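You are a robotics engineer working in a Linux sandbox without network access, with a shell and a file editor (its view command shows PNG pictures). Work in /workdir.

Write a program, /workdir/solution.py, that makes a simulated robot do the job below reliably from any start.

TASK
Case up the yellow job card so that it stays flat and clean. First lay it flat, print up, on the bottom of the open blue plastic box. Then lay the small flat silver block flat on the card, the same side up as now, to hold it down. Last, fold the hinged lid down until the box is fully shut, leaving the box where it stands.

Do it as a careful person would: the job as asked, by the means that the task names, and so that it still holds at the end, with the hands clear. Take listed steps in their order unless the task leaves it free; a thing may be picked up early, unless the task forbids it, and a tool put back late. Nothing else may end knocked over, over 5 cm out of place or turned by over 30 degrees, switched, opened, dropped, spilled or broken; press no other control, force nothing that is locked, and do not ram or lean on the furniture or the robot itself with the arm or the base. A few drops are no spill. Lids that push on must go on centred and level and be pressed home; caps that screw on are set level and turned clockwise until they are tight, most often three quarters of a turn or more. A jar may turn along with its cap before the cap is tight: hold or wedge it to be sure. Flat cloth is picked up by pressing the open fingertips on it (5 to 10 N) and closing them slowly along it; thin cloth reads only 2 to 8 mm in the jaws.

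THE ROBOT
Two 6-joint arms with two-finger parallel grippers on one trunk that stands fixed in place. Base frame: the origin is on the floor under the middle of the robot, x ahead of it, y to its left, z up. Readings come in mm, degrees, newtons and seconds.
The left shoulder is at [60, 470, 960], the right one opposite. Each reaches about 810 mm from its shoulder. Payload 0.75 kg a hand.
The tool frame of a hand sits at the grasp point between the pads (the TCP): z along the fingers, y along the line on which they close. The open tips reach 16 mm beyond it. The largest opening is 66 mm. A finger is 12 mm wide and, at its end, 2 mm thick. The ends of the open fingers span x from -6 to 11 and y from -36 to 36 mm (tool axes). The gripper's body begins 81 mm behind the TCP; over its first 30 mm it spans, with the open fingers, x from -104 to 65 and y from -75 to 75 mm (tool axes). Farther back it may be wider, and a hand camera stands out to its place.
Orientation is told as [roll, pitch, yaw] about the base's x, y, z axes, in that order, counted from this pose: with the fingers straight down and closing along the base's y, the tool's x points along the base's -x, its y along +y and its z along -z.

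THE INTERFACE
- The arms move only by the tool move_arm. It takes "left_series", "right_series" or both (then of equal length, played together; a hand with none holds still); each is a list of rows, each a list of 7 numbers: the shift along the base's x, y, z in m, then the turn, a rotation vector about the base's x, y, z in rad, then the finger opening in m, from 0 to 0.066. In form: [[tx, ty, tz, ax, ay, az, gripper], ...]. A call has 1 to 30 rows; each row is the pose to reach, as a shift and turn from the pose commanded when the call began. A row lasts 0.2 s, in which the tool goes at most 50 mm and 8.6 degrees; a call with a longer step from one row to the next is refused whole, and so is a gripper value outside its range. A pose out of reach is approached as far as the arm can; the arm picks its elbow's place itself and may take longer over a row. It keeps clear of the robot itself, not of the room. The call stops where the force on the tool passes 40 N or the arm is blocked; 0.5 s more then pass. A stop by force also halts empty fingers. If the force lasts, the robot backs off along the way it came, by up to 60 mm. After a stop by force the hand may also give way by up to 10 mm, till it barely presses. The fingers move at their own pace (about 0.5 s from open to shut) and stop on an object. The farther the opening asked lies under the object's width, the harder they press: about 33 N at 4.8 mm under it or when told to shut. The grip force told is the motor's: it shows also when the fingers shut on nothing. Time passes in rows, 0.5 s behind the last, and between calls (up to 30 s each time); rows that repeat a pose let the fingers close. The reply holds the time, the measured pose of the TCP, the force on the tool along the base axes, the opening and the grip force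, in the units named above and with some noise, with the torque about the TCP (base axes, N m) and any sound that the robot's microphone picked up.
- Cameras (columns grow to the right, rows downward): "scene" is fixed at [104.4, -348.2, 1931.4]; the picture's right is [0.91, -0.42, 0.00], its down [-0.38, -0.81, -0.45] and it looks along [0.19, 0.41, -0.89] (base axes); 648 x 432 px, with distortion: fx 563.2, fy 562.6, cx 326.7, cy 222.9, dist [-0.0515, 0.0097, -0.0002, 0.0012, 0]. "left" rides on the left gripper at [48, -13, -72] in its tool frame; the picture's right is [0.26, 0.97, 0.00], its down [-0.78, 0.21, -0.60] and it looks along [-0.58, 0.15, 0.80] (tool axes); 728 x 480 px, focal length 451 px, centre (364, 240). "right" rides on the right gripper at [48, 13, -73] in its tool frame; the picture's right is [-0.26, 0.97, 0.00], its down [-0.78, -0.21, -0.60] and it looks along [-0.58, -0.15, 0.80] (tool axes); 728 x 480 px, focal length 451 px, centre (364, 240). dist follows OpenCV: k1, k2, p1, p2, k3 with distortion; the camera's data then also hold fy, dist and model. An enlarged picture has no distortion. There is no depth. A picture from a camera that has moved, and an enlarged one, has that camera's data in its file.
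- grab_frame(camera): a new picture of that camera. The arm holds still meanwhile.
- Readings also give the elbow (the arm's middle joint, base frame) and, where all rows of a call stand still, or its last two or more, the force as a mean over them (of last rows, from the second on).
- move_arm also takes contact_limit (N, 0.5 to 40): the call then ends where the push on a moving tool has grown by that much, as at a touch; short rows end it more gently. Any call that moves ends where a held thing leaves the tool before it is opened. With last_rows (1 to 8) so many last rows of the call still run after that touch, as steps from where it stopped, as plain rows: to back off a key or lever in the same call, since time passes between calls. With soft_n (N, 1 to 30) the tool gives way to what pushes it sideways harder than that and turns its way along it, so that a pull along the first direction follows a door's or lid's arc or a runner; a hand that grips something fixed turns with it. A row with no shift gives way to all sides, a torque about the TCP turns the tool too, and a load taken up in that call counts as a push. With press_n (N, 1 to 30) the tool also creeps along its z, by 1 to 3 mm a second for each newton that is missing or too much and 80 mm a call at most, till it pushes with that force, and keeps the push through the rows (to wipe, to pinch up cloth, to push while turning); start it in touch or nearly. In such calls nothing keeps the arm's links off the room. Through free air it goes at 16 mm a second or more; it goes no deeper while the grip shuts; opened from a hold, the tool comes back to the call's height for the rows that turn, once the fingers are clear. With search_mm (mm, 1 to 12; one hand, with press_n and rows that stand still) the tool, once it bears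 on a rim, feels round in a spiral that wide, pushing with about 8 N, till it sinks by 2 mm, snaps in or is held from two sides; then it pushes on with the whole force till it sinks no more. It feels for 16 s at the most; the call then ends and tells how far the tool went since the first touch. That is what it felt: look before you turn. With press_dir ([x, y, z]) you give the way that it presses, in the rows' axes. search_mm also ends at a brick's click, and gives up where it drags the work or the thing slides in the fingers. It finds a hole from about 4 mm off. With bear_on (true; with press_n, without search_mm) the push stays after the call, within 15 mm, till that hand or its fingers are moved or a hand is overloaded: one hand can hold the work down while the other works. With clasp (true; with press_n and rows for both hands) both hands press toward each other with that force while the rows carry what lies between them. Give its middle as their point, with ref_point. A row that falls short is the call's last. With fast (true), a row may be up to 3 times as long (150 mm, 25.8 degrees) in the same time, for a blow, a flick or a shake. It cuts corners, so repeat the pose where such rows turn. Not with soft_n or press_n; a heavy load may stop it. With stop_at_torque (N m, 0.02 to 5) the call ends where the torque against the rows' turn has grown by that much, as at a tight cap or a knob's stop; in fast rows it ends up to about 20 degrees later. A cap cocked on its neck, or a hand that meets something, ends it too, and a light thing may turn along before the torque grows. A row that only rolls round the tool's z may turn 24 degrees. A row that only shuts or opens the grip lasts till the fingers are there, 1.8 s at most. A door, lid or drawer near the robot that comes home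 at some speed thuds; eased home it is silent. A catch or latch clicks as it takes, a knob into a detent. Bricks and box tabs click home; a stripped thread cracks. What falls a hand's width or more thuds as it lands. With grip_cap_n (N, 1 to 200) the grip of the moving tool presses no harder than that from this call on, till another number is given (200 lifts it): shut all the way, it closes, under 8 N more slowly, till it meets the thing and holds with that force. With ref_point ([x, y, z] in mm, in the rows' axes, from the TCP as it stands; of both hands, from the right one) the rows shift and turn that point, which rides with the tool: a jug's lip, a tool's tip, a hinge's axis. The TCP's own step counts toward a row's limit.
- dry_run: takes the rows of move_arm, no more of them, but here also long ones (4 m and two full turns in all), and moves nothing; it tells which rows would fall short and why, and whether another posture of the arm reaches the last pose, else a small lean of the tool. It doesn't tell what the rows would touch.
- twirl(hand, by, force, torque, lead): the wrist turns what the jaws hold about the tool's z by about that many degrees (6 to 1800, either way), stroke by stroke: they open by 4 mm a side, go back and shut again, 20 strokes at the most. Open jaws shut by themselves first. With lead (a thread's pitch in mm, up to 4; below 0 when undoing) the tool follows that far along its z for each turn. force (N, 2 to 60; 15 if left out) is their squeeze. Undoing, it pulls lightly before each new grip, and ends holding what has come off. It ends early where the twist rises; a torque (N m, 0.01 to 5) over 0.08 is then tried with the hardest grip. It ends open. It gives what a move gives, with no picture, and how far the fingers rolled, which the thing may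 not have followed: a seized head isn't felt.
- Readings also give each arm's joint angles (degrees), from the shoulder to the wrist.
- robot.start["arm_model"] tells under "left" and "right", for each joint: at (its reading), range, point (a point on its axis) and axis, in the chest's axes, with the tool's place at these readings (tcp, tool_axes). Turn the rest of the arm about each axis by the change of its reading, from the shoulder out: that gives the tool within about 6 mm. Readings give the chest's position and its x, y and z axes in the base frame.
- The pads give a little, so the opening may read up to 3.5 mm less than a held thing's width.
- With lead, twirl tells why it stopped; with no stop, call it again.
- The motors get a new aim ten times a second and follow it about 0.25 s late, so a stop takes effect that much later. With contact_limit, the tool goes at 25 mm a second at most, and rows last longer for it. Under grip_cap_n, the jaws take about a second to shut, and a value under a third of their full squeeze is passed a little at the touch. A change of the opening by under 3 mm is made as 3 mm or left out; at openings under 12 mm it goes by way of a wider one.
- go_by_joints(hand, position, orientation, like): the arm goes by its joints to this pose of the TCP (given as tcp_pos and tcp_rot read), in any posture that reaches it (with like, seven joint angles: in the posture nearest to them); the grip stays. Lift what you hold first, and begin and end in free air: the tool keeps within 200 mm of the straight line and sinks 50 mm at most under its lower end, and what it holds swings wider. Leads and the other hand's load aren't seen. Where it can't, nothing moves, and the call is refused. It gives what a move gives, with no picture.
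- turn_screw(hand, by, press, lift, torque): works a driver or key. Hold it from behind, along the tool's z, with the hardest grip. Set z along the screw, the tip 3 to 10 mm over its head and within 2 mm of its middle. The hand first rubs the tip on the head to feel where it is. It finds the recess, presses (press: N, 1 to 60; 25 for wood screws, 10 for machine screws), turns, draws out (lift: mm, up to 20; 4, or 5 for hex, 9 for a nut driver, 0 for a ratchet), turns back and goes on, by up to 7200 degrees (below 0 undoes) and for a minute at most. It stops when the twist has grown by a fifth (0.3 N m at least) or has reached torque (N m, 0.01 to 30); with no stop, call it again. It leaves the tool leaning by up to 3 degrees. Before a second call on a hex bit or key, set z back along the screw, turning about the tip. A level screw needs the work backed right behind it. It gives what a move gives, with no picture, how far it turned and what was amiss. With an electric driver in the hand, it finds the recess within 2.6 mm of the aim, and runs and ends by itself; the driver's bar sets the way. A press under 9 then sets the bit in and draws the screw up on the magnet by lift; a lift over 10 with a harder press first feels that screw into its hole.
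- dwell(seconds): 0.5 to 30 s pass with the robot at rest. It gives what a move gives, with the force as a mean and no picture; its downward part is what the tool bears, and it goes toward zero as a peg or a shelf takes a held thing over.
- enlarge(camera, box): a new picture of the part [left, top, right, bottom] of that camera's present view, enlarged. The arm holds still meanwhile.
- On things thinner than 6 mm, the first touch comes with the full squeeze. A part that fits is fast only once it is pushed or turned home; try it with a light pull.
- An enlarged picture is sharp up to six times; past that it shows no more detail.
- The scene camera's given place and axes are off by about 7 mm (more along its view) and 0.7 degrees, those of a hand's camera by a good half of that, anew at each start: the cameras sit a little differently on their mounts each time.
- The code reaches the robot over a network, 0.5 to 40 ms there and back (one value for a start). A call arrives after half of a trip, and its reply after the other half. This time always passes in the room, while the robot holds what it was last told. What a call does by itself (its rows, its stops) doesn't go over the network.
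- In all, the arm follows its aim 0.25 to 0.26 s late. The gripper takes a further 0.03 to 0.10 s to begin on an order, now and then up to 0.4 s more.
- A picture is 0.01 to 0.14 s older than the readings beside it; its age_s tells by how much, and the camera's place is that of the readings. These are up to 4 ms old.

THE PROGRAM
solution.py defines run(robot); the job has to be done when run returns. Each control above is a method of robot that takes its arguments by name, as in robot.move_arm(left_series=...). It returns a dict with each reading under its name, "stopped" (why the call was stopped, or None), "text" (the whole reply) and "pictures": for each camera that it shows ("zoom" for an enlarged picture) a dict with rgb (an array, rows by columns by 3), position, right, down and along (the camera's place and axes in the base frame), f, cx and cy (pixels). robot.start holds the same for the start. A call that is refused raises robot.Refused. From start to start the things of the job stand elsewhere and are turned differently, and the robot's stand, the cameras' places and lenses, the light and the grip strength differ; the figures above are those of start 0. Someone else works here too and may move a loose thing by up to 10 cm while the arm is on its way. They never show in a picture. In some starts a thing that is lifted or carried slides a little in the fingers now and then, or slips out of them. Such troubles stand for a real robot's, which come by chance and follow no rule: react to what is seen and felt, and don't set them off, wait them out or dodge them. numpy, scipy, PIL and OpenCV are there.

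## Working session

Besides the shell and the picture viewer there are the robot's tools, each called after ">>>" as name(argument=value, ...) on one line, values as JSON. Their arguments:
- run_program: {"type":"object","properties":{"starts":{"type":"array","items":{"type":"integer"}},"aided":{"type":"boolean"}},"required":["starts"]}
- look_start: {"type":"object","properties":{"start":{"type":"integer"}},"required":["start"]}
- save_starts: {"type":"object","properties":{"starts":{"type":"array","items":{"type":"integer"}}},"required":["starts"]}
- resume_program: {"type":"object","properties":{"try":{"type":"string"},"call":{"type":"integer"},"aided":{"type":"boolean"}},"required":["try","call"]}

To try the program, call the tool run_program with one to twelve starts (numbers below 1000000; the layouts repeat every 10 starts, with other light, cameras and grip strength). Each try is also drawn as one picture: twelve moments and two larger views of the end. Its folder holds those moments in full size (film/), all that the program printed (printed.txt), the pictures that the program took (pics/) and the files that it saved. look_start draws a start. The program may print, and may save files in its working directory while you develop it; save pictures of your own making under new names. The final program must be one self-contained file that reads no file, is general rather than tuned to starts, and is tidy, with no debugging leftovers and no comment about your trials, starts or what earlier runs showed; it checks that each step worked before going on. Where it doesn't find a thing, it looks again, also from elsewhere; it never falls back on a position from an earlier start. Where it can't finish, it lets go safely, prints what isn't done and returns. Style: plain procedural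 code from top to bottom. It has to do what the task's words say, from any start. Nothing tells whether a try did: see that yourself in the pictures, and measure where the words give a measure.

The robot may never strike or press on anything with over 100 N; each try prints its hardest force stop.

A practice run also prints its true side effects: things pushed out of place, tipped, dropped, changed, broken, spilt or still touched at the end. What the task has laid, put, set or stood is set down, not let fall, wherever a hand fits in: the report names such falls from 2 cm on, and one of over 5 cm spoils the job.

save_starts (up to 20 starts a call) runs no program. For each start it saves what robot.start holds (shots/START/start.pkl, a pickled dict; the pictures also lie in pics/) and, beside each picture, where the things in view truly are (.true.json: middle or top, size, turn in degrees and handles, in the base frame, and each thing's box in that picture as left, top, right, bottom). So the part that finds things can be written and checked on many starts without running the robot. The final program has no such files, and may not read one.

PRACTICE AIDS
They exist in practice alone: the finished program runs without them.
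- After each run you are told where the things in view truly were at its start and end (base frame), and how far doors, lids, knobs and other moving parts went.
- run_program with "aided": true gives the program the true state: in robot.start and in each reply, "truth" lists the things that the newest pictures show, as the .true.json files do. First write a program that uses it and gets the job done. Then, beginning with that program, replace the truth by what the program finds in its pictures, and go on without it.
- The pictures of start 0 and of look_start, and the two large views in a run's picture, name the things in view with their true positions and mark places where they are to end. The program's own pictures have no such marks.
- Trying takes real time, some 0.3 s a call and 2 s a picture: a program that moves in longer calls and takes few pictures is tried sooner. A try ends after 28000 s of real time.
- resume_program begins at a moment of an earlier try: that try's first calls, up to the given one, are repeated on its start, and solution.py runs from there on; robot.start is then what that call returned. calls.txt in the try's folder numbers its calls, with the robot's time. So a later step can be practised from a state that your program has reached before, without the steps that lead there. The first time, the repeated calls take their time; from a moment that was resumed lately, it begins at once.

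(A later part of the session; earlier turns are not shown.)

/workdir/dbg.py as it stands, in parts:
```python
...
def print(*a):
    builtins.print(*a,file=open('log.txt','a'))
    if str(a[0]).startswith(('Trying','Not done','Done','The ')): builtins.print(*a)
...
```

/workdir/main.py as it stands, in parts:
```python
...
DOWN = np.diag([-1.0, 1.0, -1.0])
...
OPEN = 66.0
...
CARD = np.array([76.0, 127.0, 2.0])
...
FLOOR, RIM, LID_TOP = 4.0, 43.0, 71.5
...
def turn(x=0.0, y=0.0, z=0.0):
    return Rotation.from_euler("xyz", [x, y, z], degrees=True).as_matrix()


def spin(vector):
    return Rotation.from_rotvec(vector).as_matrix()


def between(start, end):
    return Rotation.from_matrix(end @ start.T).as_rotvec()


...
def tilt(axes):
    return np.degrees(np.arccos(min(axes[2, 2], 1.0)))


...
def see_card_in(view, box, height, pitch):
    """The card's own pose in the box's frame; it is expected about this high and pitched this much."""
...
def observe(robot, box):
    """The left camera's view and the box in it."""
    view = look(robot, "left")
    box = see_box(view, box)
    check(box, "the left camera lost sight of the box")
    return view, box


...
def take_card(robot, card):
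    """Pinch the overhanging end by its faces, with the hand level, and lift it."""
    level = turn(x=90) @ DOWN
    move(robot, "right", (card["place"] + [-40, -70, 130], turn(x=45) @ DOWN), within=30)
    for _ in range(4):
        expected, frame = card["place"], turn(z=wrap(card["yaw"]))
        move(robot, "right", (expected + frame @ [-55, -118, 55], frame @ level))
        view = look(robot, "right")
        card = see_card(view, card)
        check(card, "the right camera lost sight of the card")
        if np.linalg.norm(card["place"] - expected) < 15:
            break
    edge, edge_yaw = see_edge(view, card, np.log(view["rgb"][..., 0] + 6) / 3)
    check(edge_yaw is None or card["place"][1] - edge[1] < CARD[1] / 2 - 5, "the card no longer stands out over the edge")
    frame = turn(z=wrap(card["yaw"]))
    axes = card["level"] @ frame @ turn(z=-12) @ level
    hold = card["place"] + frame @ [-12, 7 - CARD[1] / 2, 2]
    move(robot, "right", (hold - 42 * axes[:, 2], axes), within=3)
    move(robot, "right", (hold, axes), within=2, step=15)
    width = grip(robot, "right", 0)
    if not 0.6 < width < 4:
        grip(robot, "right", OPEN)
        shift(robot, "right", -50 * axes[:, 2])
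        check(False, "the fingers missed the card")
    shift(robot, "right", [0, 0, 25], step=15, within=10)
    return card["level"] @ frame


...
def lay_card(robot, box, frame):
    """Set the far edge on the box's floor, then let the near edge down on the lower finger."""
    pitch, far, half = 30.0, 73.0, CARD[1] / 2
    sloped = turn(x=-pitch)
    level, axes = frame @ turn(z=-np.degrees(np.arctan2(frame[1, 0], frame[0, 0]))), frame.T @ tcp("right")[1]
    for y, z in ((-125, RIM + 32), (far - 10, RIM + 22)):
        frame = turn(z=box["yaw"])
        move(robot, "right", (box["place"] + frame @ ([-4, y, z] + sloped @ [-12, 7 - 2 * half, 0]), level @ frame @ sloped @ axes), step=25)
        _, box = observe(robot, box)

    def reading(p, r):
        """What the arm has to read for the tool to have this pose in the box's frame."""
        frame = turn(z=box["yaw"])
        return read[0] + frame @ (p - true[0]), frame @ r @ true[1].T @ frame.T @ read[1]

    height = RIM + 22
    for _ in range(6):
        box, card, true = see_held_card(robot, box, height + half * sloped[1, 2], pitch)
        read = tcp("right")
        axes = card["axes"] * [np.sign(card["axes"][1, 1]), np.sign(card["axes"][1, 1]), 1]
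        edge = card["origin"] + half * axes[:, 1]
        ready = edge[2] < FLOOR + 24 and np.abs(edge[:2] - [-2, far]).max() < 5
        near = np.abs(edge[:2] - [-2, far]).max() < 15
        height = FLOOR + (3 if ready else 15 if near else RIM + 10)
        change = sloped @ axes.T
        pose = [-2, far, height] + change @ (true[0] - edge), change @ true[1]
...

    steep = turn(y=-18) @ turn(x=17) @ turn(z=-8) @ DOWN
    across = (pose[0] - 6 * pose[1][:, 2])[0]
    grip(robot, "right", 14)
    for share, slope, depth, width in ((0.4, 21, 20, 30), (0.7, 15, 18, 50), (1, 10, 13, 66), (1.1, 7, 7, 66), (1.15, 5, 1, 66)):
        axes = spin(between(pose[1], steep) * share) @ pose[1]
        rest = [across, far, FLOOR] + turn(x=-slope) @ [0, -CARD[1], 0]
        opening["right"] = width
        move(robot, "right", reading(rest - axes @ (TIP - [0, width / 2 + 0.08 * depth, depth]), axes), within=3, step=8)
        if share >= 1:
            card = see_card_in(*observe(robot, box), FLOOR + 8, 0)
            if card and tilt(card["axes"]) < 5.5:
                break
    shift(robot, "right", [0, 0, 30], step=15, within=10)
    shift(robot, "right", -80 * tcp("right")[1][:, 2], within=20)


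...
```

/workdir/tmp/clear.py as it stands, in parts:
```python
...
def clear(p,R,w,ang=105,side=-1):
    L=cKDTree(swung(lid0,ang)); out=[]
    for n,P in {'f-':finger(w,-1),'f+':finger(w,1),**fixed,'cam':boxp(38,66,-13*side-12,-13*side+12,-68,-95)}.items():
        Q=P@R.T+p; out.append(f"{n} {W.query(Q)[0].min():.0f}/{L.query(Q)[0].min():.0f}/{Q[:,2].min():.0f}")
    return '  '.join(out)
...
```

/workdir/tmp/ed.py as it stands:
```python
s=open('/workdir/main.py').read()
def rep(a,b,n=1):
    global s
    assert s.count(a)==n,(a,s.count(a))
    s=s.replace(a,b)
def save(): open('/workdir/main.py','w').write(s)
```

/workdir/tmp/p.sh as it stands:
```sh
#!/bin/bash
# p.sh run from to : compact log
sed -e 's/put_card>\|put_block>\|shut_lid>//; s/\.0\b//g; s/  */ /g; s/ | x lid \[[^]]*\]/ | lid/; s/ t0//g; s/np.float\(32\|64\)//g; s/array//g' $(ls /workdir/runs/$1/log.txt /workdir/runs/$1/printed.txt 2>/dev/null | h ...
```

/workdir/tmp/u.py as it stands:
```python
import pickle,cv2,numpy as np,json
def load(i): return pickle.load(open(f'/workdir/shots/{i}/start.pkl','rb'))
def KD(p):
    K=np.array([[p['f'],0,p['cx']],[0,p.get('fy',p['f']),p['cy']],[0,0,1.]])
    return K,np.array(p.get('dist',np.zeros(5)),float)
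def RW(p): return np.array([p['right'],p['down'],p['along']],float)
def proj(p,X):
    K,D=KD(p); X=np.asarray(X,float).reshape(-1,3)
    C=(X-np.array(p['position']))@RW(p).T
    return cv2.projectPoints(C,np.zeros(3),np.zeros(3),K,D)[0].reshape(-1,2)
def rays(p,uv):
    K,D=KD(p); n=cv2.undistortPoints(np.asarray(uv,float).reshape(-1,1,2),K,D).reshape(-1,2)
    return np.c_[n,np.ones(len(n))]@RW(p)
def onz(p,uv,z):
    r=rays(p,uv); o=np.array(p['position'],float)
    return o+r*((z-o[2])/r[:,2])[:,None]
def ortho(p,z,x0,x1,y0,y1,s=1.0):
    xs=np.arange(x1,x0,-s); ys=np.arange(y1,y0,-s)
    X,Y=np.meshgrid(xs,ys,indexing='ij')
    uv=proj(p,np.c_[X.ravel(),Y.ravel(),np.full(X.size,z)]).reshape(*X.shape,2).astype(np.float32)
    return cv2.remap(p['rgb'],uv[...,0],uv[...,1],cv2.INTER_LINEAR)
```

```bash
cd /workdir && cat tmp/clear.py | head -40; cat tmp/c2.py | head -30; for n in 21 27 8; do bash tmp/p.sh 020_start$n | grep -B8 -A14 "lay_card>grip" | grep -v "LOOK\|park\|see_box" | sed 's/| block[^|]*| lid[^|]*| h//' | cut -c1-110 | tail -n +4 | head -14; echo; done
```

```text
import sys; sys.path.insert(0,'.'); sys.path.insert(0,'tmp')
from lib import *
from scipy.spatial import cKDTree
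np.set_printoptions(precision=0,suppress=True,linewidth=200)
def dense(a,b,r,z):
    t=np.radians(np.linspace(0,90,14)); c=np.c_[a-r+r*np.cos(t),b-r+r*np.sin(t)]
    c=np.vstack([c,np.c_[np.full(30,a),np.linspace(0,b-r,30)],np.c_[np.linspace(0,a-r,20),np.full(20,b)]])
    return np.vstack([np.c_[c*[sx,sy],np.full(len(c),z)] for sx in(1,-1) for sy in(1,-1)])
wall=np.vstack([dense(np.interp(z,[6,43],[63,69.2])-t,np.interp(z,[6,43],[98.5,104.8])-t,24,z) for z in np.arange(6,44,3.7) for t in(0,2.5)])
lid0=np.vstack([dense(np.interp(z,[45,71],[69.2,65]),np.interp(z,[45,71],[104.8,101]),24,z) for z in np.arange(45,72,4.3)]+[np.array([[x,y,71.] for x in np.arange(-60,61,4) for y in np.arange(-96,97,4)])]+[np.array([[-73,y,z] for y in np.arange(-40,41,4) for z in (45,51.)])])
W=cKDTree(wall)
def boxp(x0,x1,y0,y1,z0,z1): return np.array(np.meshgrid(*[np.linspace(a,b,int(abs(b-a)/5)+2) for a,b in((x0,x1),(y0,y1),(z0,z1))])).reshape(3,-1).T
def finger(w,s):
    P=[]
    for z in np.arange(16,-82,-2.):
        f=lambda v:np.interp(-z,[-16,30,45,62,81],v)
        P.append(boxp(f([-1.4,-17,-21,-22,-12]),f([8.1,17,23,29,12]),s*(w/2+f([0,3.8,5,6,6])),s*(w/2+f([1.4,23,27,27,24])),z,z))
    return np.vstack(P)
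fixed={'rail':boxp(-20,22,-75,75,-81,-111),'bracket':boxp(-50,-105,-27,27,-100,-145),'body':boxp(-40,35,-35,35,-111,-200)}
def clear(p,R,w,ang=105,side=-1):
    L=cKDTree(swung(lid0,ang)); out=[]
    for n,P in {'f-':finger(w,-1),'f+':finger(w,1),**fixed,'cam':boxp(38,66,-13*side-12,-13*side+12,-68,-95)}.items():
        Q=P@R.T+p; out.append(f"{n} {W.query(Q)[0].min():.0f}/{L.query(Q)[0].min():.0f}/{Q[:,2].min():.0f}")
    return '  '.join(out)
if __name__=='__main__':
  from u import load; from kin import track,line
  m=load(5)['arm_model']['right']
  for gyaw,th,R2 in ((-12,27,turn(y=-14)@turn(x=24)@turn(z=-8)@DOWN),(-12,28,turn(y=-18)@turn(x=24)@DOWN)):
    G=turn(z=gyaw)@turn(90)@DOWN; u0,vf=-2,78
    R1=turn(-th)@G; poses=[]
    p=np.array([u0,vf,4])+turn(-th)@[-12,-121,.7]; print('hold',p,clear(p,R1,1.5)); poses.append((p,R1))
    for s,al,d,w in ((0,th-5.5,22,24),(.25,18,21,30),(.5,14,20,40),(.75,10,18,50),(1,6.5,14,56),(1,2,3,56),(1,2,-5,56)):
        R=spin(between(R1,R2)*s)@R1
        C=np.array([u0-12,vf-127*np.cos(np.radians(al)),4+127*np.sin(np.radians(al))])
        p=C-R@[3,-w/2-.08*d,16-d] if d>0 else p+[0,-8,0]
        print(s,al,p,clear(p,R,w)); poses.append((p,R))
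    for b in ([460,20,900],[410,-30,900],[410,70,900]):
        t=track(m,[42,32,0,86,82,43,-15],[(p+b,R) for p,R in poses]); print(t[0],t[3],t[-1],round(np.linalg.norm(stretch('right',poses[-1][0]+b,poses[-1][1]))))
import sys; sys.path.insert(0,'tmp')
from clear import *
from u import load; from kin import track
m=load(5)['arm_model']['right']
for gyaw,th,vf,R2,W_ in ((-12,30,76,turn(y=-14)@turn(x=18)@turn(z=-8)@DOWN,((0,27,22,14),(.35,21,20,26),(.7,14,18,46),(1,9,14,66),(1.1,7,8,66))),
   (-12,30,76,turn(y=-14)@turn(x=16)@turn(z=-8)@DOWN,((0,27,22,14),(.4,21,20,30),(.7,15,18,50),(1,9,13,66),(1.1,7,8,66))),
   (5,30,76,turn(y=-14)@turn(x=16)@turn(z=-8)@DOWN,((0,27,22,14),(.4,21,20,30),(.7,15,18,50),(1,9,13,66),(1.1,7,8,66)))):
    G=turn(z=gyaw)@turn(90)@DOWN; u0=-2
    R1=turn(-th)@G; poses=[]
    p=np.array([u0,vf,8])+turn(-th)@[-12,-121,.7]; print('hold',p,clear(p,R1,1.5)); poses.append((p,R1))
    for s,al,d,w in W_:
        R=spin(between(R1,R2)*s)@R1
        C=np.array([u0-12,vf-127*np.cos(np.radians(al)),4+127*np.sin(np.radians(al))])
        p=C-R@[3,-w/2-.08*d,16-d]
        print(s,al,p,clear(p,R,w),'| pitch',round(np.degrees(np.arcsin(R[1,1]))),'up tip',(p+R@[3,w/2,16])); poses.append((p,R))
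    for b in ([460,20,900],[410,-30,900],[410,70,900]):
        t=track(m,[42,32,0,86,82,43,-15],[(p+b,R) for p,R in poses]); print(t[0],t[3],t[-1],[round(np.linalg.norm(stretch('right',p+b,R))) for p,R in poses])
print('lid')
for b in ([460,20,900],[410,-30,900],[410,70,900]):
  for p0 in (-5,-20):
    out=[]
    for a,d in ((105,-60),(105,16),(90,16),(75,16),(55,16),(15,16)):
        R=turn(y=a)@turn(z=-20)@turn(90-np.interp(a,[15,105],[40,p0]))@DOWN
        C=swung(np.array([71-100,-104.8,45.-np.interp(a,[55,105],[0,20])]),a)
        out.append(round(np.linalg.norm(stretch('right',b+C-R@[3,-33,16-d],R))))
    print(b,p0,out)
  for pit in (20,30): print('press',pit,np.linalg.norm(stretch('right',np.array(b)+[-45,0,90],turn(z=50)@turn(y=-pit)@DOWN)), 'block',np.linalg.norm(stretch('left',np.array(b)+[0,15,23],turn(z=-48)@turn(y=-pit)@DOWN)),np.linalg.norm(stretch('left',np.array(b)+[0,15,90],turn(z=-48)@turn(y=-pit)@DOWN)))
 see_card_in origin [-2.6 17.7 50.2] rpy [-30. -1. 0.6] m 0.82
 tool in box [ -8.5 -26.4 76.6] tip on card [ -6. -35. 1.] tool yaw on card 11.3
 r t=73.4 [lay_card] [460.2 -12. 969.7] err [-0.1 0.4 -0.3] 0.2 F 6 w 1.1 
 r t=74.9 [lay_card>grip] [460.6 -12.5 968.4] err [ 0.4 -0.5 -1.3] 0.4 F 7 w 14.3 
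 r t=76 [lay_card] [463.5 -21. 952.2] err [ 0. -3.2 -11.2] 1.1 F 16 w 30.2 
 r t=76.9 [lay_card] [463.8 -17.4 958.3] err [ 0.3 0.4 -5.1] 0.6 F 13 w 30.2 
 r t=77.6 [lay_card] [463.4 -17.4 958.2] err [-0.1 0.4 -5.2] 0.6 F 5 w 30.2 
 r t=78.3 [lay_card] [463.5 -17.5 958.1] err [ 0. 0.3 -5.3] 0.7 F 8 w 30.2 
 r t=79.3 [lay_card] [463.5 -13.6 976.3] err [ 0. -0.6 22. ] 2.3 F 23 w 50.2 
 r t=80.4 [lay_card] [463.4 -13.6 955.7] err [-0.1 -0.6 1.4] 0.3 F 15 w 50.2 
 r t=81.3 [lay_card] [461.7 -7. 943.2] err [-1.1 0.6 -2.1] 0.5 F 24 w 65.9 
 TRUE card [461, 44, 905] -89  box [460, 20, 922] -90
 see_card_in origin [ 0.5 23.6 4. ] rpy [ 0.4 -1.1 0.5] m 0.70
 r t=82.7 [lay_card] [462.5 -5.9 967.1] err [ 0.8 1.1 -6.1] 0.6 F 22 w 65.9 

 tool in box [ -9.8 -27.4 81.4] tip on card [ -9. -36. 1.] tool yaw on card 10.7
 r t=55.1 [lay_card] [448.9 -7.3 960.4] err [ 1.8 -2.4 -1. ] 0.1 F 7 w 1.2 
 r t=56 [lay_card] [447. -5.7 959.2] err [-0.1 -0.8 -2.2] 0.3 F 5 w 1.2 
 r t=57.9 [lay_card>grip] [447.4 -5.2 959.5] err [0.4 0.5 0.3] 0.4 F 6 w 14.3 
 r t=59.1 [lay_card] [447.8 -12.2 948.9] err [-2.2 -2.5 -5.4] 0.8 F 21 w 30.4 
 r t=59.8 [lay_card] [450.3 -10.7 953.8] err [ 0.3 -1. -0.5] 0.6 F 20 w 30.4 
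 r t=60.8 [lay_card] [450. -4. 945.3] err [-0.3 0.8 0.1] 0.8 F 23 w 50.5 
 r t=61.7 [lay_card] [449.8 1.5 936.4] err [-0.2 0.9 0.3] 0.2 F 27 w 66 
 TRUE card [458, 37, 905] -91  box [460, 20, 922] -90
 see_card_in origin [-0.4 15.8 -0.2] rpy [ 4.7 -4.7 -1. ] m 0.66
 r t=62.8 [lay_card] [448.7 -1.9 933.5] err [ 0.4 -0.7 0.7] 0.4 F 28 w 66 
 TRUE card [458, 37, 905] -91  box [460, 20, 922] -90
 see_card_in origin [ 0.5 17.4 -3.4] rpy [10.6 -6.2 -0.6] m 0.62
 r t=63.8 [lay_card] [447. -2.2 932.9] err [0.5 0.4 0.2] 0.2 F 30 w 66 

 see_card_in origin [ 0.1 19.2 53. ] rpy [-28.9 -0.3 -0.4] m 0.85
 tool in box [-11.1 -24.3 78.2] tip on card [-11. -34. 1.] tool yaw on card 10.7
 r t=54.5 [lay_card] [437.7 -0.1 957.3] err [ 0.6 0.4 -0.4] 0.2 F 4 w 1.2 
 r t=56.1 [lay_card>grip] [437.4 -0.1 957. ] err [-0.3 0. -0.3] 0.1 F 7 w 14.3 
 r t=57.2 [lay_card] [438.1 -9.4 945.3] err [-2. -2.5 -6.2] 1 F 19 w 30.1 
 r t=58.2 [lay_card] [439.9 -7.2 949.7] err [-0.2 -0.3 -1.8] 0.5 F 18 w 30.1 
 r t=59.1 [lay_card] [439.7 -1.3 944.5] err [-0.6 0.7 2.1] 0.5 F 23 w 50.1 
 r t=60.1 [lay_card] [440.7 3.9 933.5] err [0.8 0.5 0.1] 0.5 F 25 w 66 
 TRUE card [456, 36, 905] -92  box [460, 20, 922] -90
 see_card_in origin [-2.6 16. -1.1] rpy [ 7.8 -6.3 -2.2] m 0.65
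 r t=61.2 [lay_card] [439.1 1.4 931.9] err [ 0.9 -0.2 1.9] 0.5 F 26 w 66 
 TRUE card [456, 35, 905] -92  box [460, 20, 921] -90
 see_card_in origin [-1.6 17.7 -4.2] rpy [13.4 -6.8 -1.8] m 0.60
 r t=62.2 [lay_card] [437.3 -0.1 930.7] err [ 0.9 -0.3 0.7] 0.4 F 26 w 65.8 
```

```bash
cd /workdir && cat > tmp/c3.py <<'E'
import sys; sys.path.insert(0,'tmp')
from clear import *
for far,u,R2,W_ in ((73,-12,turn(y=-18)@turn(x=17)@turn(z=-8)@DOWN,((0.4, 21, 20, 30), (0.7, 15, 18, 50), (1, 10, 13, 66), (1.1, 7, 7, 66), (1.15, 5, 1, 66))),
   (70,-6,turn(y=-14)@turn(x=17)@turn(z=-8)@DOWN,((0.4, 23, 20, 30), (0.7, 17, 18, 50), (1, 13, 12, 66), (1.1, 9, 2, 66))),
   (70,-6,turn(y=-14)@turn(x=22)@turn(z=-8)@DOWN,((0.4, 23, 20, 30), (0.7, 17, 17, 50), (1, 12, 9, 66), (1, 8, -3, 66))),):
    G=turn(z=-12)@turn(90)@DOWN; u0=-1; th=30
    R1=turn(-th)@G
    p=np.array([u0,far,7])+turn(-th)@[u,-121,.7]; print('hold',p,clear(p,R1,1.5))
    for s,al,d,w in W_:
        R=spin(between(R1,R2)*s)@R1
        C=np.array([u0+u,far-127*np.cos(np.radians(al)),4+127*np.sin(np.radians(al))])
        p=C-R@[3,-w/2-.08*d,16-d]
        print(s,al,p,clear(p,R,w),'| pitch',round(np.degrees(np.arcsin(R[1,1]))),'tip',(p+R@[3,-w/2,16]))
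    print([round(np.linalg.norm(p+b-200*R[:,2]-[60,-470,960])) for b in ([460,20,900],[410,-30,900],[410,70,900])])
E
python3 tmp/c3.py
```

```text
hold [-13. -31.  68.] f- 28/76/58  f+ 50/81/60  rail 24/89/40  bracket 65/34/99  body 59/91/88  cam 54/145/95
0.4 21 [ -9. -31.  59.] f- 21/72/35  f+ 53/76/56  rail 34/91/60  bracket 79/31/119  body 69/91/107  cam 56/144/96 | pitch 47 tip [ -8. -31.  37.]
0.7 15 [ -9. -27.  49.] f- 18/74/21  f+ 50/74/47  rail 38/94/73  bracket 87/33/130  body 74/94/116  cam 52/145/92 | pitch 59 tip [ -8. -40.  23.]
1 10 [-10. -21.  40.] f- 19/76/13  f+ 45/73/34  rail 43/99/84  bracket 95/41/136  body 78/100/121  cam 47/145/85 | pitch 71 tip [ -9. -47.  15.]
1.1 7 [-11. -23.  37.] f- 19/78/11  f+ 41/74/28  rail 45/102/87  bracket 97/46/137  body 79/104/121  cam 44/146/82 | pitch 75 tip [-11. -51.  13.]
1.15 5 [-13. -24.  37.] f- 19/80/12  f+ 39/76/27  rail 48/105/90  bracket 100/50/139  body 81/107/123  cam 45/148/82 | pitch 77 tip [-13. -53.  14.]
[562, 496, 576]
hold [ -7. -34.  68.] f- 28/70/58  f+ 55/75/60  rail 26/84/40  bracket 67/31/99  body 59/87/88  cam 54/140/95
0.4 23 [ -3. -33.  63.] f- 24/67/39  f+ 61/71/60  rail 39/85/66  bracket 83/23/123  body 74/84/113  cam 60/140/102 | pitch 47 tip [ -3. -32.  40.]
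0.7 17 [ -2. -28.  54.] f- 20/67/25  f+ 59/68/51  rail 44/87/79  bracket 90/22/133  body 80/84/123  cam 58/139/100 | pitch 59 tip [ -3. -41.  27.]
1 13 [ -3. -23.  48.] f- 23/69/20  f+ 56/66/41  rail 53/91/95  bracket 100/28/142  body 90/88/133  cam 56/139/98 | pitch 71 tip [ -4. -49.  22.]
1.1 9 [ -5. -27.  46.] f- 22/71/21  f+ 52/68/37  rail 58/94/100  bracket 103/32/144  body 92/92/135  cam 56/141/97 | pitch 75 tip [ -7. -55.  22.]
[572, 506, 583]
hold [ -7. -34.  68.] f- 28/70/58  f+ 55/75/60  rail 26/84/40  bracket 67/31/99  body 59/87/88  cam 54/140/95
0.4 23 [ -3. -33.  63.] f- 22/66/39  f+ 61/71/62  rail 37/84/63  bracket 81/23/120  body 72/83/110  cam 60/139/101 | pitch 45 tip [ -3. -32.  41.]
0.7 17 [ -3. -30.  56.] f- 18/67/26  f+ 59/70/55  rail 42/86/75  bracket 87/22/130  body 78/83/120  cam 59/139/100 | pitch 56 tip [ -3. -41.  28.]
1 12 [ -4. -26.  51.] f- 18/69/21  f+ 56/69/48  rail 50/90/90  bracket 97/24/139  body 87/86/130  cam 58/140/100 | pitch 67 tip [ -5. -50.  23.]
1 8 [ -7. -33.  52.] f- 14/72/23  f+ 55/72/49  rail 54/93/91  bracket 98/27/141  body 89/90/132  cam 61/144/101 | pitch 67 tip [ -8. -57.  24.]
[545, 478, 552]
```

```bash
cd /workdir && python3 - <<'E'
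exec(open('tmp/ed.py').read())
rep('pitch, far, half = 30.0, 73.0, CARD[1] / 2','pitch, far, half = 30.0, 70.0, CARD[1] / 2')
rep('((0.4, 21, 20, 30), (0.7, 15, 18, 50), (1, 10, 13, 66), (1.1, 7, 7, 66), (1.15, 5, 1, 66))','((0.4, 23, 20, 30), (0.7, 17, 18, 50), (1, 13, 12, OPEN), (1.1, 9, 2, OPEN))')
rep('''axes), within=3, step=8)
        if share >= 1:
            card = see_card_in(*observe(robot, box), FLOOR + 8, 0)
            if card and tilt(card["axes"]) < 5.5:
                break
''','''axes), within=4, step=8)
''')
rep('for _ in range(4):\n            try:','for _ in range(6):\n            try:')
save()
E
cat main.py dbg.py > solution.py; python3 -c "import main"
```

```text
(no output)
```

>>> run_program(starts=[40,41,42,43,44,45,46,47,48,49,50,57], aided=true)

```text
start 40: the program ran to its end; ended at 527 s after 533 calls; force stops 0; side effects: none; picture: runs/021_start40/film.png
truly, at the start (base frame, mm): job card middle [390.0, -170.0, 901.0], turned -90.0 degrees; lunch box top [410.0, 70.0, 904.0], turned -90.0 degrees; gauge block middle [370.0, 280.0, 904.0], turned 0.0 degrees; lunch box lid middle [522.0, 70.0, 1010.0], turned to 105.0 degrees (shut 0.0, open 105.0); lunch box middle [410.0, 70.0, 921.0], turned -90.0 degrees; rubber stamp middle [570.0, 250.0, 939.0], turned -90.0 degrees
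truly, at the end (base frame, mm): job card middle [414.0, -397.0, 901.0], turned -92.0 degrees; lunch box top [410.0, 70.0, 904.0], turned -90.0 degrees; gauge block middle [370.0, 280.0, 904.0], turned 0.0 degrees; lunch box lid middle [522.0, 70.0, 1010.0], turned to 105.0 degrees (shut 0.0, open 105.0); parts carton middle [410.0, 570.0, 935.0], turned -88.0 degrees; rubber stamp middle [570.0, 250.0, 939.0], turned -90.0 degrees; lunch box middle [410.0, 70.0, 921.0], turned -90.0 degrees
truly, parts that move: lunch box lid turns from 0 (shut) to 105 (open) degrees: 105 at the start, 105 to 105 on the way, 105 at the end; stamps drawer slides from 0 (shut) to 368 (open) mm: 0 at the start, 0 to 0 on the way, 0 at the end; job clock mode dial turns from 0 (shut) to 70 (open) degrees: -0 at the start, -0 to -0 on the way, -0 at the end
Trying to lay the card in the box: the card does not come to the bench's edge
Trying to lay the card in the box: the card does not come to the bench's edge
Trying to lay the card in the box: the card does not come to the bench's edge
Trying to lay the card in the box: the card does not come to the bench's edge
Trying to lay the card in the box: the card does not come to the bench's edge
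Trying to lay the card in the box: the card does not come to the bench's edge
Not done: lay the card in the box; lay the block on the card; shut the lid

start 41: the program ran to its end; ended at 177 s after 154 calls; force stops 0; side effects: none; picture: runs/021_start41/film.png
truly, at the start (base frame, mm): job card middle [440.0, -220.0, 901.0], turned -90.0 degrees; lunch box top [460.0, 20.0, 904.0], turned -90.0 degrees; gauge block middle [420.0, 230.0, 904.0], turned 0.0 degrees; lunch box lid middle [572.0, 20.0, 1010.0], turned to 105.0 degrees (shut 0.0, open 105.0); lunch box middle [460.0, 20.0, 921.0], turned -90.0 degrees
truly, at the end (base frame, mm): job card middle [463.0, 39.0, 905.0], turned -90.0 degrees; lunch box top [461.0, 22.0, 904.0], turned -89.0 degrees; gauge block middle [470.0, 40.0, 911.0], turned -49.0 degrees; lunch box lid middle [459.0, 22.0, 967.0], turned to -0.0 degrees (shut 0.0, open 105.0); parts carton middle [460.0, 520.0, 935.0], turned -88.0 degrees
truly, parts that move: lunch box lid turns from 0 (shut) to 105 (open) degrees: 105 at the start, -0 to 105 on the way, -0 at the end; stamps drawer slides from 0 (shut) to 368 (open) mm: 0 at the start, 0 to 0 on the way, 0 at the end; job clock mode dial turns from 0 (shut) to 70 (open) degrees: -0 at the start, -0 to -0 on the way, -0 at the end; job clock punch button slides from 0 (shut) to 5 (open) mm: -0 at the start, -0 to -0 on the way, -0 at the end
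Done: the card lies under the block in the shut box.

start 42: the program ran to its end; ended at 184 s after 162 calls; force stops 0; side effects: none; picture: runs/021_start42/film.png
truly, at the start (base frame, mm): job card middle [390.0, -270.0, 901.0], turned -90.0 degrees; lunch box top [410.0, -30.0, 904.0], turned -90.0 degrees; gauge block middle [370.0, 180.0, 904.0], turned 0.0 degrees; lunch box lid middle [522.0, -30.0, 1010.0], turned to 105.0 degrees (shut 0.0, open 105.0); parts carton middle [410.0, 470.0, 935.0], turned -88.0 degrees; lunch box middle [410.0, -30.0, 921.0], turned -90.0 degrees; parts carton middle [410.0, 730.0, 935.0], turned -90.0 degrees
truly, at the end (base frame, mm): job card middle [410.0, -12.0, 905.0], turned -89.0 degrees; lunch box top [411.0, -28.0, 904.0], turned -90.0 degrees; gauge block middle [414.0, -16.0, 911.0], turned -55.0 degrees; lunch box lid middle [408.0, -28.0, 967.0], turned to -0.0 degrees (shut 0.0, open 105.0); parts carton middle [410.0, 470.0, 935.0], turned -88.0 degrees; parts carton middle [410.0, 730.0, 935.0], turned -90.0 degrees; rubber stamp middle [570.0, 150.0, 939.0], turned -90.0 degrees
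truly, parts that move: lunch box lid turns from 0 (shut) to 105 (open) degrees: 105 at the start, -0 to 105 on the way, -0 at the end; stamps drawer slides from 0 (shut) to 368 (open) mm: 0 at the start, 0 to 0 on the way, 0 at the end; job clock mode dial turns from 0 (shut) to 70 (open) degrees: -0 at the start, -0 to -0 on the way, -0 at the end; job clock punch button slides from 0 (shut) to 5 (open) mm: -0 at the start, -0 to -0 on the way, -0 at the end
Trying to lay the block on the card: stopped in row 2 (left hand): the held thing left the tool; the commanded pose is now the measured one
Done: the card lies under the block in the shut box.

start 43: the program ran to its end; ended at 167 s after 145 calls; force stops 0; side effects: none; picture: runs/021_start43/film.png
truly, at the start (base frame, mm): job card middle [390.0, -270.0, 901.0], turned -90.0 degrees; lunch box top [410.0, -30.0, 904.0], turned -90.0 degrees; gauge block middle [370.0, 180.0, 904.0], turned 0.0 degrees; lunch box lid middle [522.0, -30.0, 1010.0], turned to 105.0 degrees (shut 0.0, open 105.0); lunch box middle [410.0, -30.0, 921.0], turned -90.0 degrees; rubber stamp middle [570.0, 150.0, 939.0], turned -90.0 degrees
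truly, at the end (base frame, mm): job card middle [407.0, -16.0, 905.0], turned -91.0 degrees; lunch box top [410.0, -30.0, 904.0], turned -89.0 degrees; gauge block middle [410.0, -17.0, 911.0], turned -56.0 degrees; lunch box lid middle [408.0, -30.0, 967.0], turned to -0.0 degrees (shut 0.0, open 105.0); parts carton middle [410.0, 470.0, 935.0], turned -88.0 degrees; parts carton middle [410.0, 730.0, 935.0], turned -90.0 degrees; rubber stamp middle [570.0, 150.0, 939.0], turned -90.0 degrees
truly, parts that move: lunch box lid turns from 0 (shut) to 105 (open) degrees: 105 at the start, -0 to 105 on the way, -0 at the end; stamps drawer slides from 0 (shut) to 368 (open) mm: 0 at the start, 0 to 0 on the way, 0 at the end; job clock mode dial turns from 0 (shut) to 70 (open) degrees: -0 at the start, -0 to -0 on the way, -0 at the end; job clock punch button slides from 0 (shut) to 5 (open) mm: -0 at the start, -0 to -0 on the way, -0 at the end
Done: the card lies under the block in the shut box.

start 44: the program ran to its end; ended at 157 s after 132 calls; force stops 0; side effects: none; picture: runs/021_start44/film.png
truly, at the start (base frame, mm): job card middle [440.0, -220.0, 901.0], turned -90.0 degrees; lunch box top [460.0, 20.0, 904.0], turned -90.0 degrees; gauge block middle [420.0, 230.0, 904.0], turned 0.0 degrees; lunch box lid middle [572.0, 20.0, 1010.0], turned to 105.0 degrees (shut 0.0, open 105.0); lunch box middle [460.0, 20.0, 921.0], turned -90.0 degrees; rubber stamp middle [620.0, 200.0, 939.0], turned -90.0 degrees; parts carton middle [460.0, 520.0, 935.0], turned -88.0 degrees
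truly, at the end (base frame, mm): job card middle [461.0, 31.0, 905.0], turned -89.0 degrees; lunch box top [460.0, 20.0, 904.0], turned -89.0 degrees; gauge block middle [462.0, 28.0, 911.0], turned -47.0 degrees; lunch box lid middle [457.0, 20.0, 967.0], turned to -0.0 degrees (shut 0.0, open 105.0); parts carton middle [460.0, 520.0, 935.0], turned -88.0 degrees
truly, parts that move: lunch box lid turns from 0 (shut) to 105 (open) degrees: 105 at the start, -0 to 105 on the way, -0 at the end; stamps drawer slides from 0 (shut) to 368 (open) mm: 0 at the start, 0 to 0 on the way, 0 at the end; job clock mode dial turns from 0 (shut) to 70 (open) degrees: -0 at the start, -0 to -0 on the way, -0 at the end; job clock punch button slides from 0 (shut) to 5 (open) mm: -0 at the start, -0 to -0 on the way, -0 at the end
Done: the card lies under the block in the shut box.

start 45: the program ran to its end; ended at 163 s after 141 calls; force stops 0; side effects: none; picture: runs/021_start45/film.png
truly, at the start (base frame, mm): job card middle [440.0, -220.0, 901.0], turned -90.0 degrees; lunch box top [460.0, 20.0, 904.0], turned -90.0 degrees; gauge block middle [420.0, 230.0, 904.0], turned 0.0 degrees; lunch box lid middle [572.0, 20.0, 1010.0], turned to 105.0 degrees (shut 0.0, open 105.0); parts carton middle [460.0, 520.0, 935.0], turned -88.0 degrees; parts carton middle [460.0, 780.0, 935.0], turned -90.0 degrees
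truly, at the end (base frame, mm): job card middle [463.0, 42.0, 905.0], turned -89.0 degrees; lunch box top [461.0, 22.0, 904.0], turned -90.0 degrees; gauge block middle [466.0, 41.0, 911.0], turned -48.0 degrees; lunch box lid middle [458.0, 22.0, 967.0], turned to -0.0 degrees (shut 0.0, open 105.0); parts carton middle [460.0, 520.0, 935.0], turned -88.0 degrees
truly, parts that move: lunch box lid turns from 0 (shut) to 105 (open) degrees: 105 at the start, -0 to 105 on the way, -0 at the end; stamps drawer slides from 0 (shut) to 368 (open) mm: 0 at the start, 0 to 0 on the way, 0 at the end; job clock mode dial turns from 0 (shut) to 70 (open) degrees: -0 at the start, -0 to -0 on the way, -0 at the end; job clock punch button slides from 0 (shut) to 5 (open) mm: -0 at the start, -0 to -0 on the way, -0 at the end
Done: the card lies under the block in the shut box.

start 46: the program ran to its end; ended at 164 s after 137 calls; force stops 0; side effects: none; picture: runs/021_start46/film.png
truly, at the start (base frame, mm): job card middle [440.0, -220.0, 901.0], turned -90.0 degrees; lunch box top [460.0, 20.0, 904.0], turned -90.0 degrees; gauge block middle [420.0, 230.0, 904.0], turned 0.0 degrees; lunch box lid middle [572.0, 20.0, 1010.0], turned to 105.0 degrees (shut 0.0, open 105.0); lunch box middle [460.0, 20.0, 921.0], turned -90.0 degrees; rubber stamp middle [620.0, 200.0, 939.0], turned -90.0 degrees
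truly, at the end (base frame, mm): job card middle [464.0, 35.0, 905.0], turned -88.0 degrees; lunch box top [461.0, 22.0, 904.0], turned -89.0 degrees; gauge block middle [466.0, 33.0, 911.0], turned -47.0 degrees; lunch box lid middle [459.0, 22.0, 967.0], turned to -0.0 degrees (shut 0.0, open 105.0); parts carton middle [460.0, 520.0, 935.0], turned -88.0 degrees
truly, parts that move: lunch box lid turns from 0 (shut) to 105 (open) degrees: 105 at the start, -0 to 105 on the way, -0 at the end; stamps drawer slides from 0 (shut) to 368 (open) mm: 0 at the start, 0 to 0 on the way, 0 at the end; job clock mode dial turns from 0 (shut) to 70 (open) degrees: -0 at the start, -0 to -0 on the way, -0 at the end; job clock punch button slides from 0 (shut) to 5 (open) mm: -0 at the start, -0 to -0 on the way, -0 at the end
Done: the card lies under the block in the shut box.

start 47: the program ran to its end; ended at 158 s after 137 calls; force stops 0; side effects: none; picture: runs/021_start47/film.png
truly, at the start (base frame, mm): job card middle [440.0, -220.0, 901.0], turned -90.0 degrees; lunch box top [460.0, 20.0, 904.0], turned -90.0 degrees; gauge block middle [420.0, 230.0, 904.0], turned 0.0 degrees; lunch box lid middle [572.0, 20.0, 1010.0], turned to 105.0 degrees (shut 0.0, open 105.0); parts carton middle [460.0, 520.0, 935.0], turned -88.0 degrees; lunch box middle [460.0, 20.0, 921.0], turned -90.0 degrees; parts carton middle [460.0, 780.0, 935.0], turned -90.0 degrees
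truly, at the end (base frame, mm): job card middle [462.0, 39.0, 905.0], turned -92.0 degrees; lunch box top [461.0, 22.0, 904.0], turned -90.0 degrees; gauge block middle [464.0, 35.0, 911.0], turned -50.0 degrees; lunch box lid middle [459.0, 22.0, 967.0], turned to -0.0 degrees (shut 0.0, open 105.0); parts carton middle [460.0, 520.0, 935.0], turned -88.0 degrees
truly, parts that move: lunch box lid turns from 0 (shut) to 105 (open) degrees: 105 at the start, -0 to 105 on the way, -0 at the end; stamps drawer slides from 0 (shut) to 368 (open) mm: 0 at the start, 0 to 0 on the way, 0 at the end; job clock mode dial turns from 0 (shut) to 70 (open) degrees: -0 at the start, -0 to -0 on the way, -0 at the end; job clock punch button slides from 0 (shut) to 5 (open) mm: -0 at the start, -0 to -0 on the way, -0 at the end
Done: the card lies under the block in the shut box.

start 48: the program ran to its end; ended at 162 s after 140 calls; force stops 0; side effects: none; picture: runs/021_start48/film.png
truly, at the start (base frame, mm): job card middle [440.0, -220.0, 901.0], turned -90.0 degrees; lunch box top [460.0, 20.0, 904.0], turned -90.0 degrees; gauge block middle [420.0, 230.0, 904.0], turned 0.0 degrees; lunch box lid middle [572.0, 20.0, 1010.0], turned to 105.0 degrees (shut 0.0, open 105.0); lunch box middle [460.0, 20.0, 921.0], turned -90.0 degrees
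truly, at the end (base frame, mm): job card middle [459.0, 35.0, 905.0], turned -94.0 degrees; lunch box top [461.0, 22.0, 904.0], turned -90.0 degrees; gauge block middle [461.0, 30.0, 911.0], turned -48.0 degrees; lunch box lid middle [459.0, 22.0, 967.0], turned to -0.0 degrees (shut 0.0, open 105.0); parts carton middle [460.0, 520.0, 935.0], turned -88.0 degrees
truly, parts that move: lunch box lid turns from 0 (shut) to 105 (open) degrees: 105 at the start, -0 to 105 on the way, -0 at the end; stamps drawer slides from 0 (shut) to 368 (open) mm: 0 at the start, 0 to 0 on the way, 0 at the end; job clock mode dial turns from 0 (shut) to 70 (open) degrees: -0 at the start, -0 to -0 on the way, -0 at the end; job clock punch button slides from 0 (shut) to 5 (open) mm: -0 at the start, -0 to -0 on the way, -0 at the end
Done: the card lies under the block in the shut box.

start 49: the program ran to its end; ended at 164 s after 136 calls; force stops 0; side effects: none; picture: runs/021_start49/film.png
truly, at the start (base frame, mm): job card middle [390.0, -220.0, 901.0], turned -90.0 degrees; lunch box top [410.0, 20.0, 904.0], turned -90.0 degrees; gauge block middle [370.0, 230.0, 904.0], turned 0.0 degrees; lunch box lid middle [522.0, 20.0, 1010.0], turned to 105.0 degrees (shut 0.0, open 105.0); lunch box middle [410.0, 20.0, 921.0], turned -90.0 degrees; rubber stamp middle [570.0, 200.0, 939.0], turned -90.0 degrees
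truly, at the end (base frame, mm): job card middle [404.0, 39.0, 905.0], turned -92.0 degrees; lunch box top [411.0, 22.0, 904.0], turned -89.0 degrees; gauge block middle [408.0, 36.0, 911.0], turned -50.0 degrees; lunch box lid middle [408.0, 22.0, 967.0], turned to -0.0 degrees (shut 0.0, open 105.0); parts carton middle [410.0, 520.0, 935.0], turned -88.0 degrees; rubber stamp middle [570.0, 200.0, 939.0], turned -90.0 degrees
truly, parts that move: lunch box lid turns from 0 (shut) to 105 (open) degrees: 105 at the start, -0 to 105 on the way, -0 at the end; stamps drawer slides from 0 (shut) to 368 (open) mm: 0 at the start, 0 to 0 on the way, 0 at the end; job clock mode dial turns from 0 (shut) to 70 (open) degrees: -0 at the start, -0 to -0 on the way, -0 at the end; job clock punch button slides from 0 (shut) to 5 (open) mm: -0 at the start, -0 to -0 on the way, -0 at the end
Done: the card lies under the block in the shut box.

start 50: the program ran to its end; ended at 259 s after 268 calls; force stops 0; side effects: none; picture: runs/021_start50/film.png
truly, at the start (base frame, mm): job card middle [390.0, -170.0, 901.0], turned -90.0 degrees; lunch box top [410.0, 70.0, 904.0], turned -90.0 degrees; gauge block middle [370.0, 280.0, 904.0], turned 0.0 degrees; lunch box lid middle [522.0, 70.0, 1010.0], turned to 105.0 degrees (shut 0.0, open 105.0); lunch box middle [410.0, 70.0, 921.0], turned -90.0 degrees; rubber stamp middle [570.0, 250.0, 939.0], turned -90.0 degrees
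truly, at the end (base frame, mm): job card middle [446.0, -391.0, 901.0], turned -92.0 degrees; lunch box top [410.0, 70.0, 904.0], turned -90.0 degrees; gauge block middle [370.0, 280.0, 904.0], turned 0.0 degrees; lunch box lid middle [522.0, 70.0, 1010.0], turned to 105.0 degrees (shut 0.0, open 105.0); parts carton middle [410.0, 570.0, 935.0], turned -88.0 degrees; rubber stamp middle [570.0, 250.0, 939.0], turned -90.0 degrees; lunch box middle [410.0, 70.0, 921.0], turned -90.0 degrees
truly, parts that move: lunch box lid turns from 0 (shut) to 105 (open) degrees: 105 at the start, 105 to 105 on the way, 105 at the end; stamps drawer slides from 0 (shut) to 368 (open) mm: 0 at the start, 0 to 0 on the way, 0 at the end; job clock mode dial turns from 0 (shut) to 70 (open) degrees: -0 at the start, -0 to -0 on the way, -0 at the end; job clock punch button slides from 0 (shut) to 5 (open) mm: -0 at the start, -0 to -0 on the way, -0 at the end
Trying to lay the card in the box: the card does not come to the bench's edge
Trying to lay the card in the box: the right camera lost sight of the card
Trying to lay the card in the box: the right camera lost sight of the card
Trying to lay the card in the box: the card does not come to the bench's edge
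Trying to lay the card in the box: the right camera lost sight of the card
Trying to lay the card in the box: the right camera lost sight of the card
Not done: lay the card in the box; lay the block on the card; shut the lid

start 57: the program ran to its end; ended at 161 s after 138 calls; force stops 0; side effects: none; picture: runs/021_start57/film.png
truly, at the start (base frame, mm): job card middle [440.0, -220.0, 901.0], turned -90.0 degrees; lunch box top [460.0, 20.0, 904.0], turned -90.0 degrees; gauge block middle [420.0, 230.0, 904.0], turned 0.0 degrees; lunch box lid middle [572.0, 20.0, 1010.0], turned to 105.0 degrees (shut 0.0, open 105.0); parts carton middle [460.0, 520.0, 935.0], turned -88.0 degrees; lunch box middle [460.0, 20.0, 921.0], turned -90.0 degrees; parts carton middle [460.0, 780.0, 935.0], turned -90.0 degrees
truly, at the end (base frame, mm): job card middle [455.0, 38.0, 905.0], turned -91.0 degrees; lunch box top [461.0, 22.0, 904.0], turned -90.0 degrees; gauge block middle [456.0, 35.0, 911.0], turned -49.0 degrees; lunch box lid middle [459.0, 22.0, 967.0], turned to -0.0 degrees (shut 0.0, open 105.0); parts carton middle [460.0, 520.0, 935.0], turned -88.0 degrees
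truly, parts that move: lunch box lid turns from 0 (shut) to 105 (open) degrees: 105 at the start, -0 to 105 on the way, -0 at the end; stamps drawer slides from 0 (shut) to 368 (open) mm: 0 at the start, 0 to 0 on the way, 0 at the end; job clock mode dial turns from 0 (shut) to 70 (open) degrees: -0 at the start, -0 to -0 on the way, -0 at the end; job clock punch button slides from 0 (shut) to 5 (open) mm: -0 at the start, -0 to -0 on the way, -0 at the end
Done: the card lies under the block in the shut box.
```

```bash
cd /workdir && python3 tmp/sum.py 021
```

```text
021_start40 card [   4. -467.] y-2 z901 t0 blk [-44. 677.   3.] t0 see_cardNone@r:slide_to_edge>drag,t=55.1 see_cardNone@r:slide_to_edge>drag,t=62.4 see_cardNone@r:slide_to_edge>drag,t=69.6 see_cardNone@r:slide_to_edge>drag,t=76.7 see_cardNone@r:slide_to_edge>drag,t=83.9 <the card does not come to the bench's edge> see_cardNone@s:search,t=96.5 see_cardNone@l:search,t=98.4 see_cardNone@r:slide_to_edge>drag,t=132.6 see_cardNone@r:slide_to_edge>drag,t=139.8 see_cardNone@r:slide_to_edge>drag,t=146.8 see_cardNone@r:slide_to_edge>drag,t=161.8 see_cardNone@r:slide_to_edge>drag,t=168.8 see_cardNone@r:slide_to_edge>drag,t=175.8 <the card does not come to the bench's edge> see_cardNone@r:slide_to_edge>drag,t=193.2 see_cardNone@r:slide_to_edge>drag,t=200.3 see_cardNone@r:slide_to_edge>drag,t=207.4 see_cardNone@r:slide_to_edge>drag,t=225.8 see_cardNone@r:slide_to_edge>drag,t=232.8 see_cardNone@r:slide_to_edge>drag,t=239.8 see_cardNone@r:slide_to_edge>drag,t=254.7 <the card does not come to the bench's edge> see_cardNone@s:search,t=267.3 see_cardNone@l:search,t=269.2 see_cardNone@r:slide_to_edge>drag,t=291.7 see_cardNone@r:slide_to_edge>drag,t=298.8 see_cardNone@r:slide_to_edge>drag,t=305.8 see_cardNone@r:slide_to_edge>drag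,t=312.9 see_cardNone@r:slide_to_edge>drag,t=319.9 see_cardNone@r:slide_to_edge>drag,t=334.2 see_cardNone@r:slide_to_edge>drag,t=341.5 <the card does not come to the bench's edge> see_cardNone@s:search,t=353.9 see_cardNone@l:search,t=355.8 see_cardNone@r:slide_to_edge>drag,t=378.8 see_cardNone@r:slide_to_edge>drag,t=386.2 see_cardNone@r:slide_to_edge>drag,t=401.7 see_cardNone@r:slide_to_edge>drag,t=431.4 see_cardNone@r:slide_to_edge>drag,t=438.7 <the card does not come to the bench's edge> see_cardNone@r:slide_to_edge>drag,t=464.0 see_cardNone@r:slide_to_edge>drag,t=471.3 see_cardNone@r:slide_to_edge>drag,t=489.9 see_cardNone@r:slide_to_edge>drag,t=505.2 see_cardNone@r:slide_to_edge>drag,t=512.6 <the card does not come to the bench's edge> <lay the card in the box; lay the block on the card>
021_start41 card [ 2. 17.] y-1 z905 t0 blk [7. 1. 6.] t0 see_cardNone@r:slide_to_edge>drag,t=17.4
021_start42 card [-1. 16.] y1 z905 t0 blk [ 4. -4.  6.] t0 <stopped in row 2 (left hand): the held thing left > block[-12, 83, -4]t0@t=100.8
021_start43 card [-3. 14.] y-2 z905 t0 blk [ 3. -1.  6.] t0
021_start44 card [ 1. 11.] y0 z905 t0 blk [ 1. -3.  6.] t0
021_start45 card [ 2. 20.] y1 z905 t0 blk [ 3. -1.  6.] t0
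021_start46 card [ 3. 13.] y1 z905 t0 blk [ 2. -2.  6.] t0
021_start47 card [ 1. 17.] y-2 z905 t0 blk [ 2. -4.  6.] t0
021_start48 card [-2. 13.] y-4 z905 t0 blk [ 2. -5.  6.] t0
021_start49 card [-7. 17.] y-3 z905 t0 blk [ 4. -3.  6.] t0
021_start50 card [  36. -461.] y-2 z901 t0 blk [-76. 671.   3.] t0 <the card does not come to the bench's edge> see_cardNone@r:slide_to_edge,t=109.4 <the right camera lost sight of the card> see_cardNone@r:slide_to_edge,t=123.1 <the right camera lost sight of the card> see_cardNone@r:slide_to_edge>drag,t=139.0 see_cardNone@r:slide_to_edge>drag,t=180.5 <the card does not come to the bench's edge> see_cardNone@r:slide_to_edge,t=240.7 <the right camera lost sight of the card> see_cardNone@r:slide_to_edge,t=254.6 <the right camera lost sight of the card> <lay the card in the box; lay the block on the card>
021_start57 card [-6. 16.] y-1 z905 t0 blk [ 1. -3.  6.] t0
low matches: {'l:oversee/box': (0.45, 0.56), 's:search/card': (0.31, 0.83), 'r:slide_to_edge>drag/card': (0.3, 0.57), 'l:lay_card/box': (0.44, 0.52), 'l:lay_card>see_held_card/box': (0.43, 0.49), 'l:lay_block/card': (0.37, 0.46), 'r:sight_box/box': (0.4, 0.66), 'r:lower_lid/box': (0.38, 0.45)}
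```

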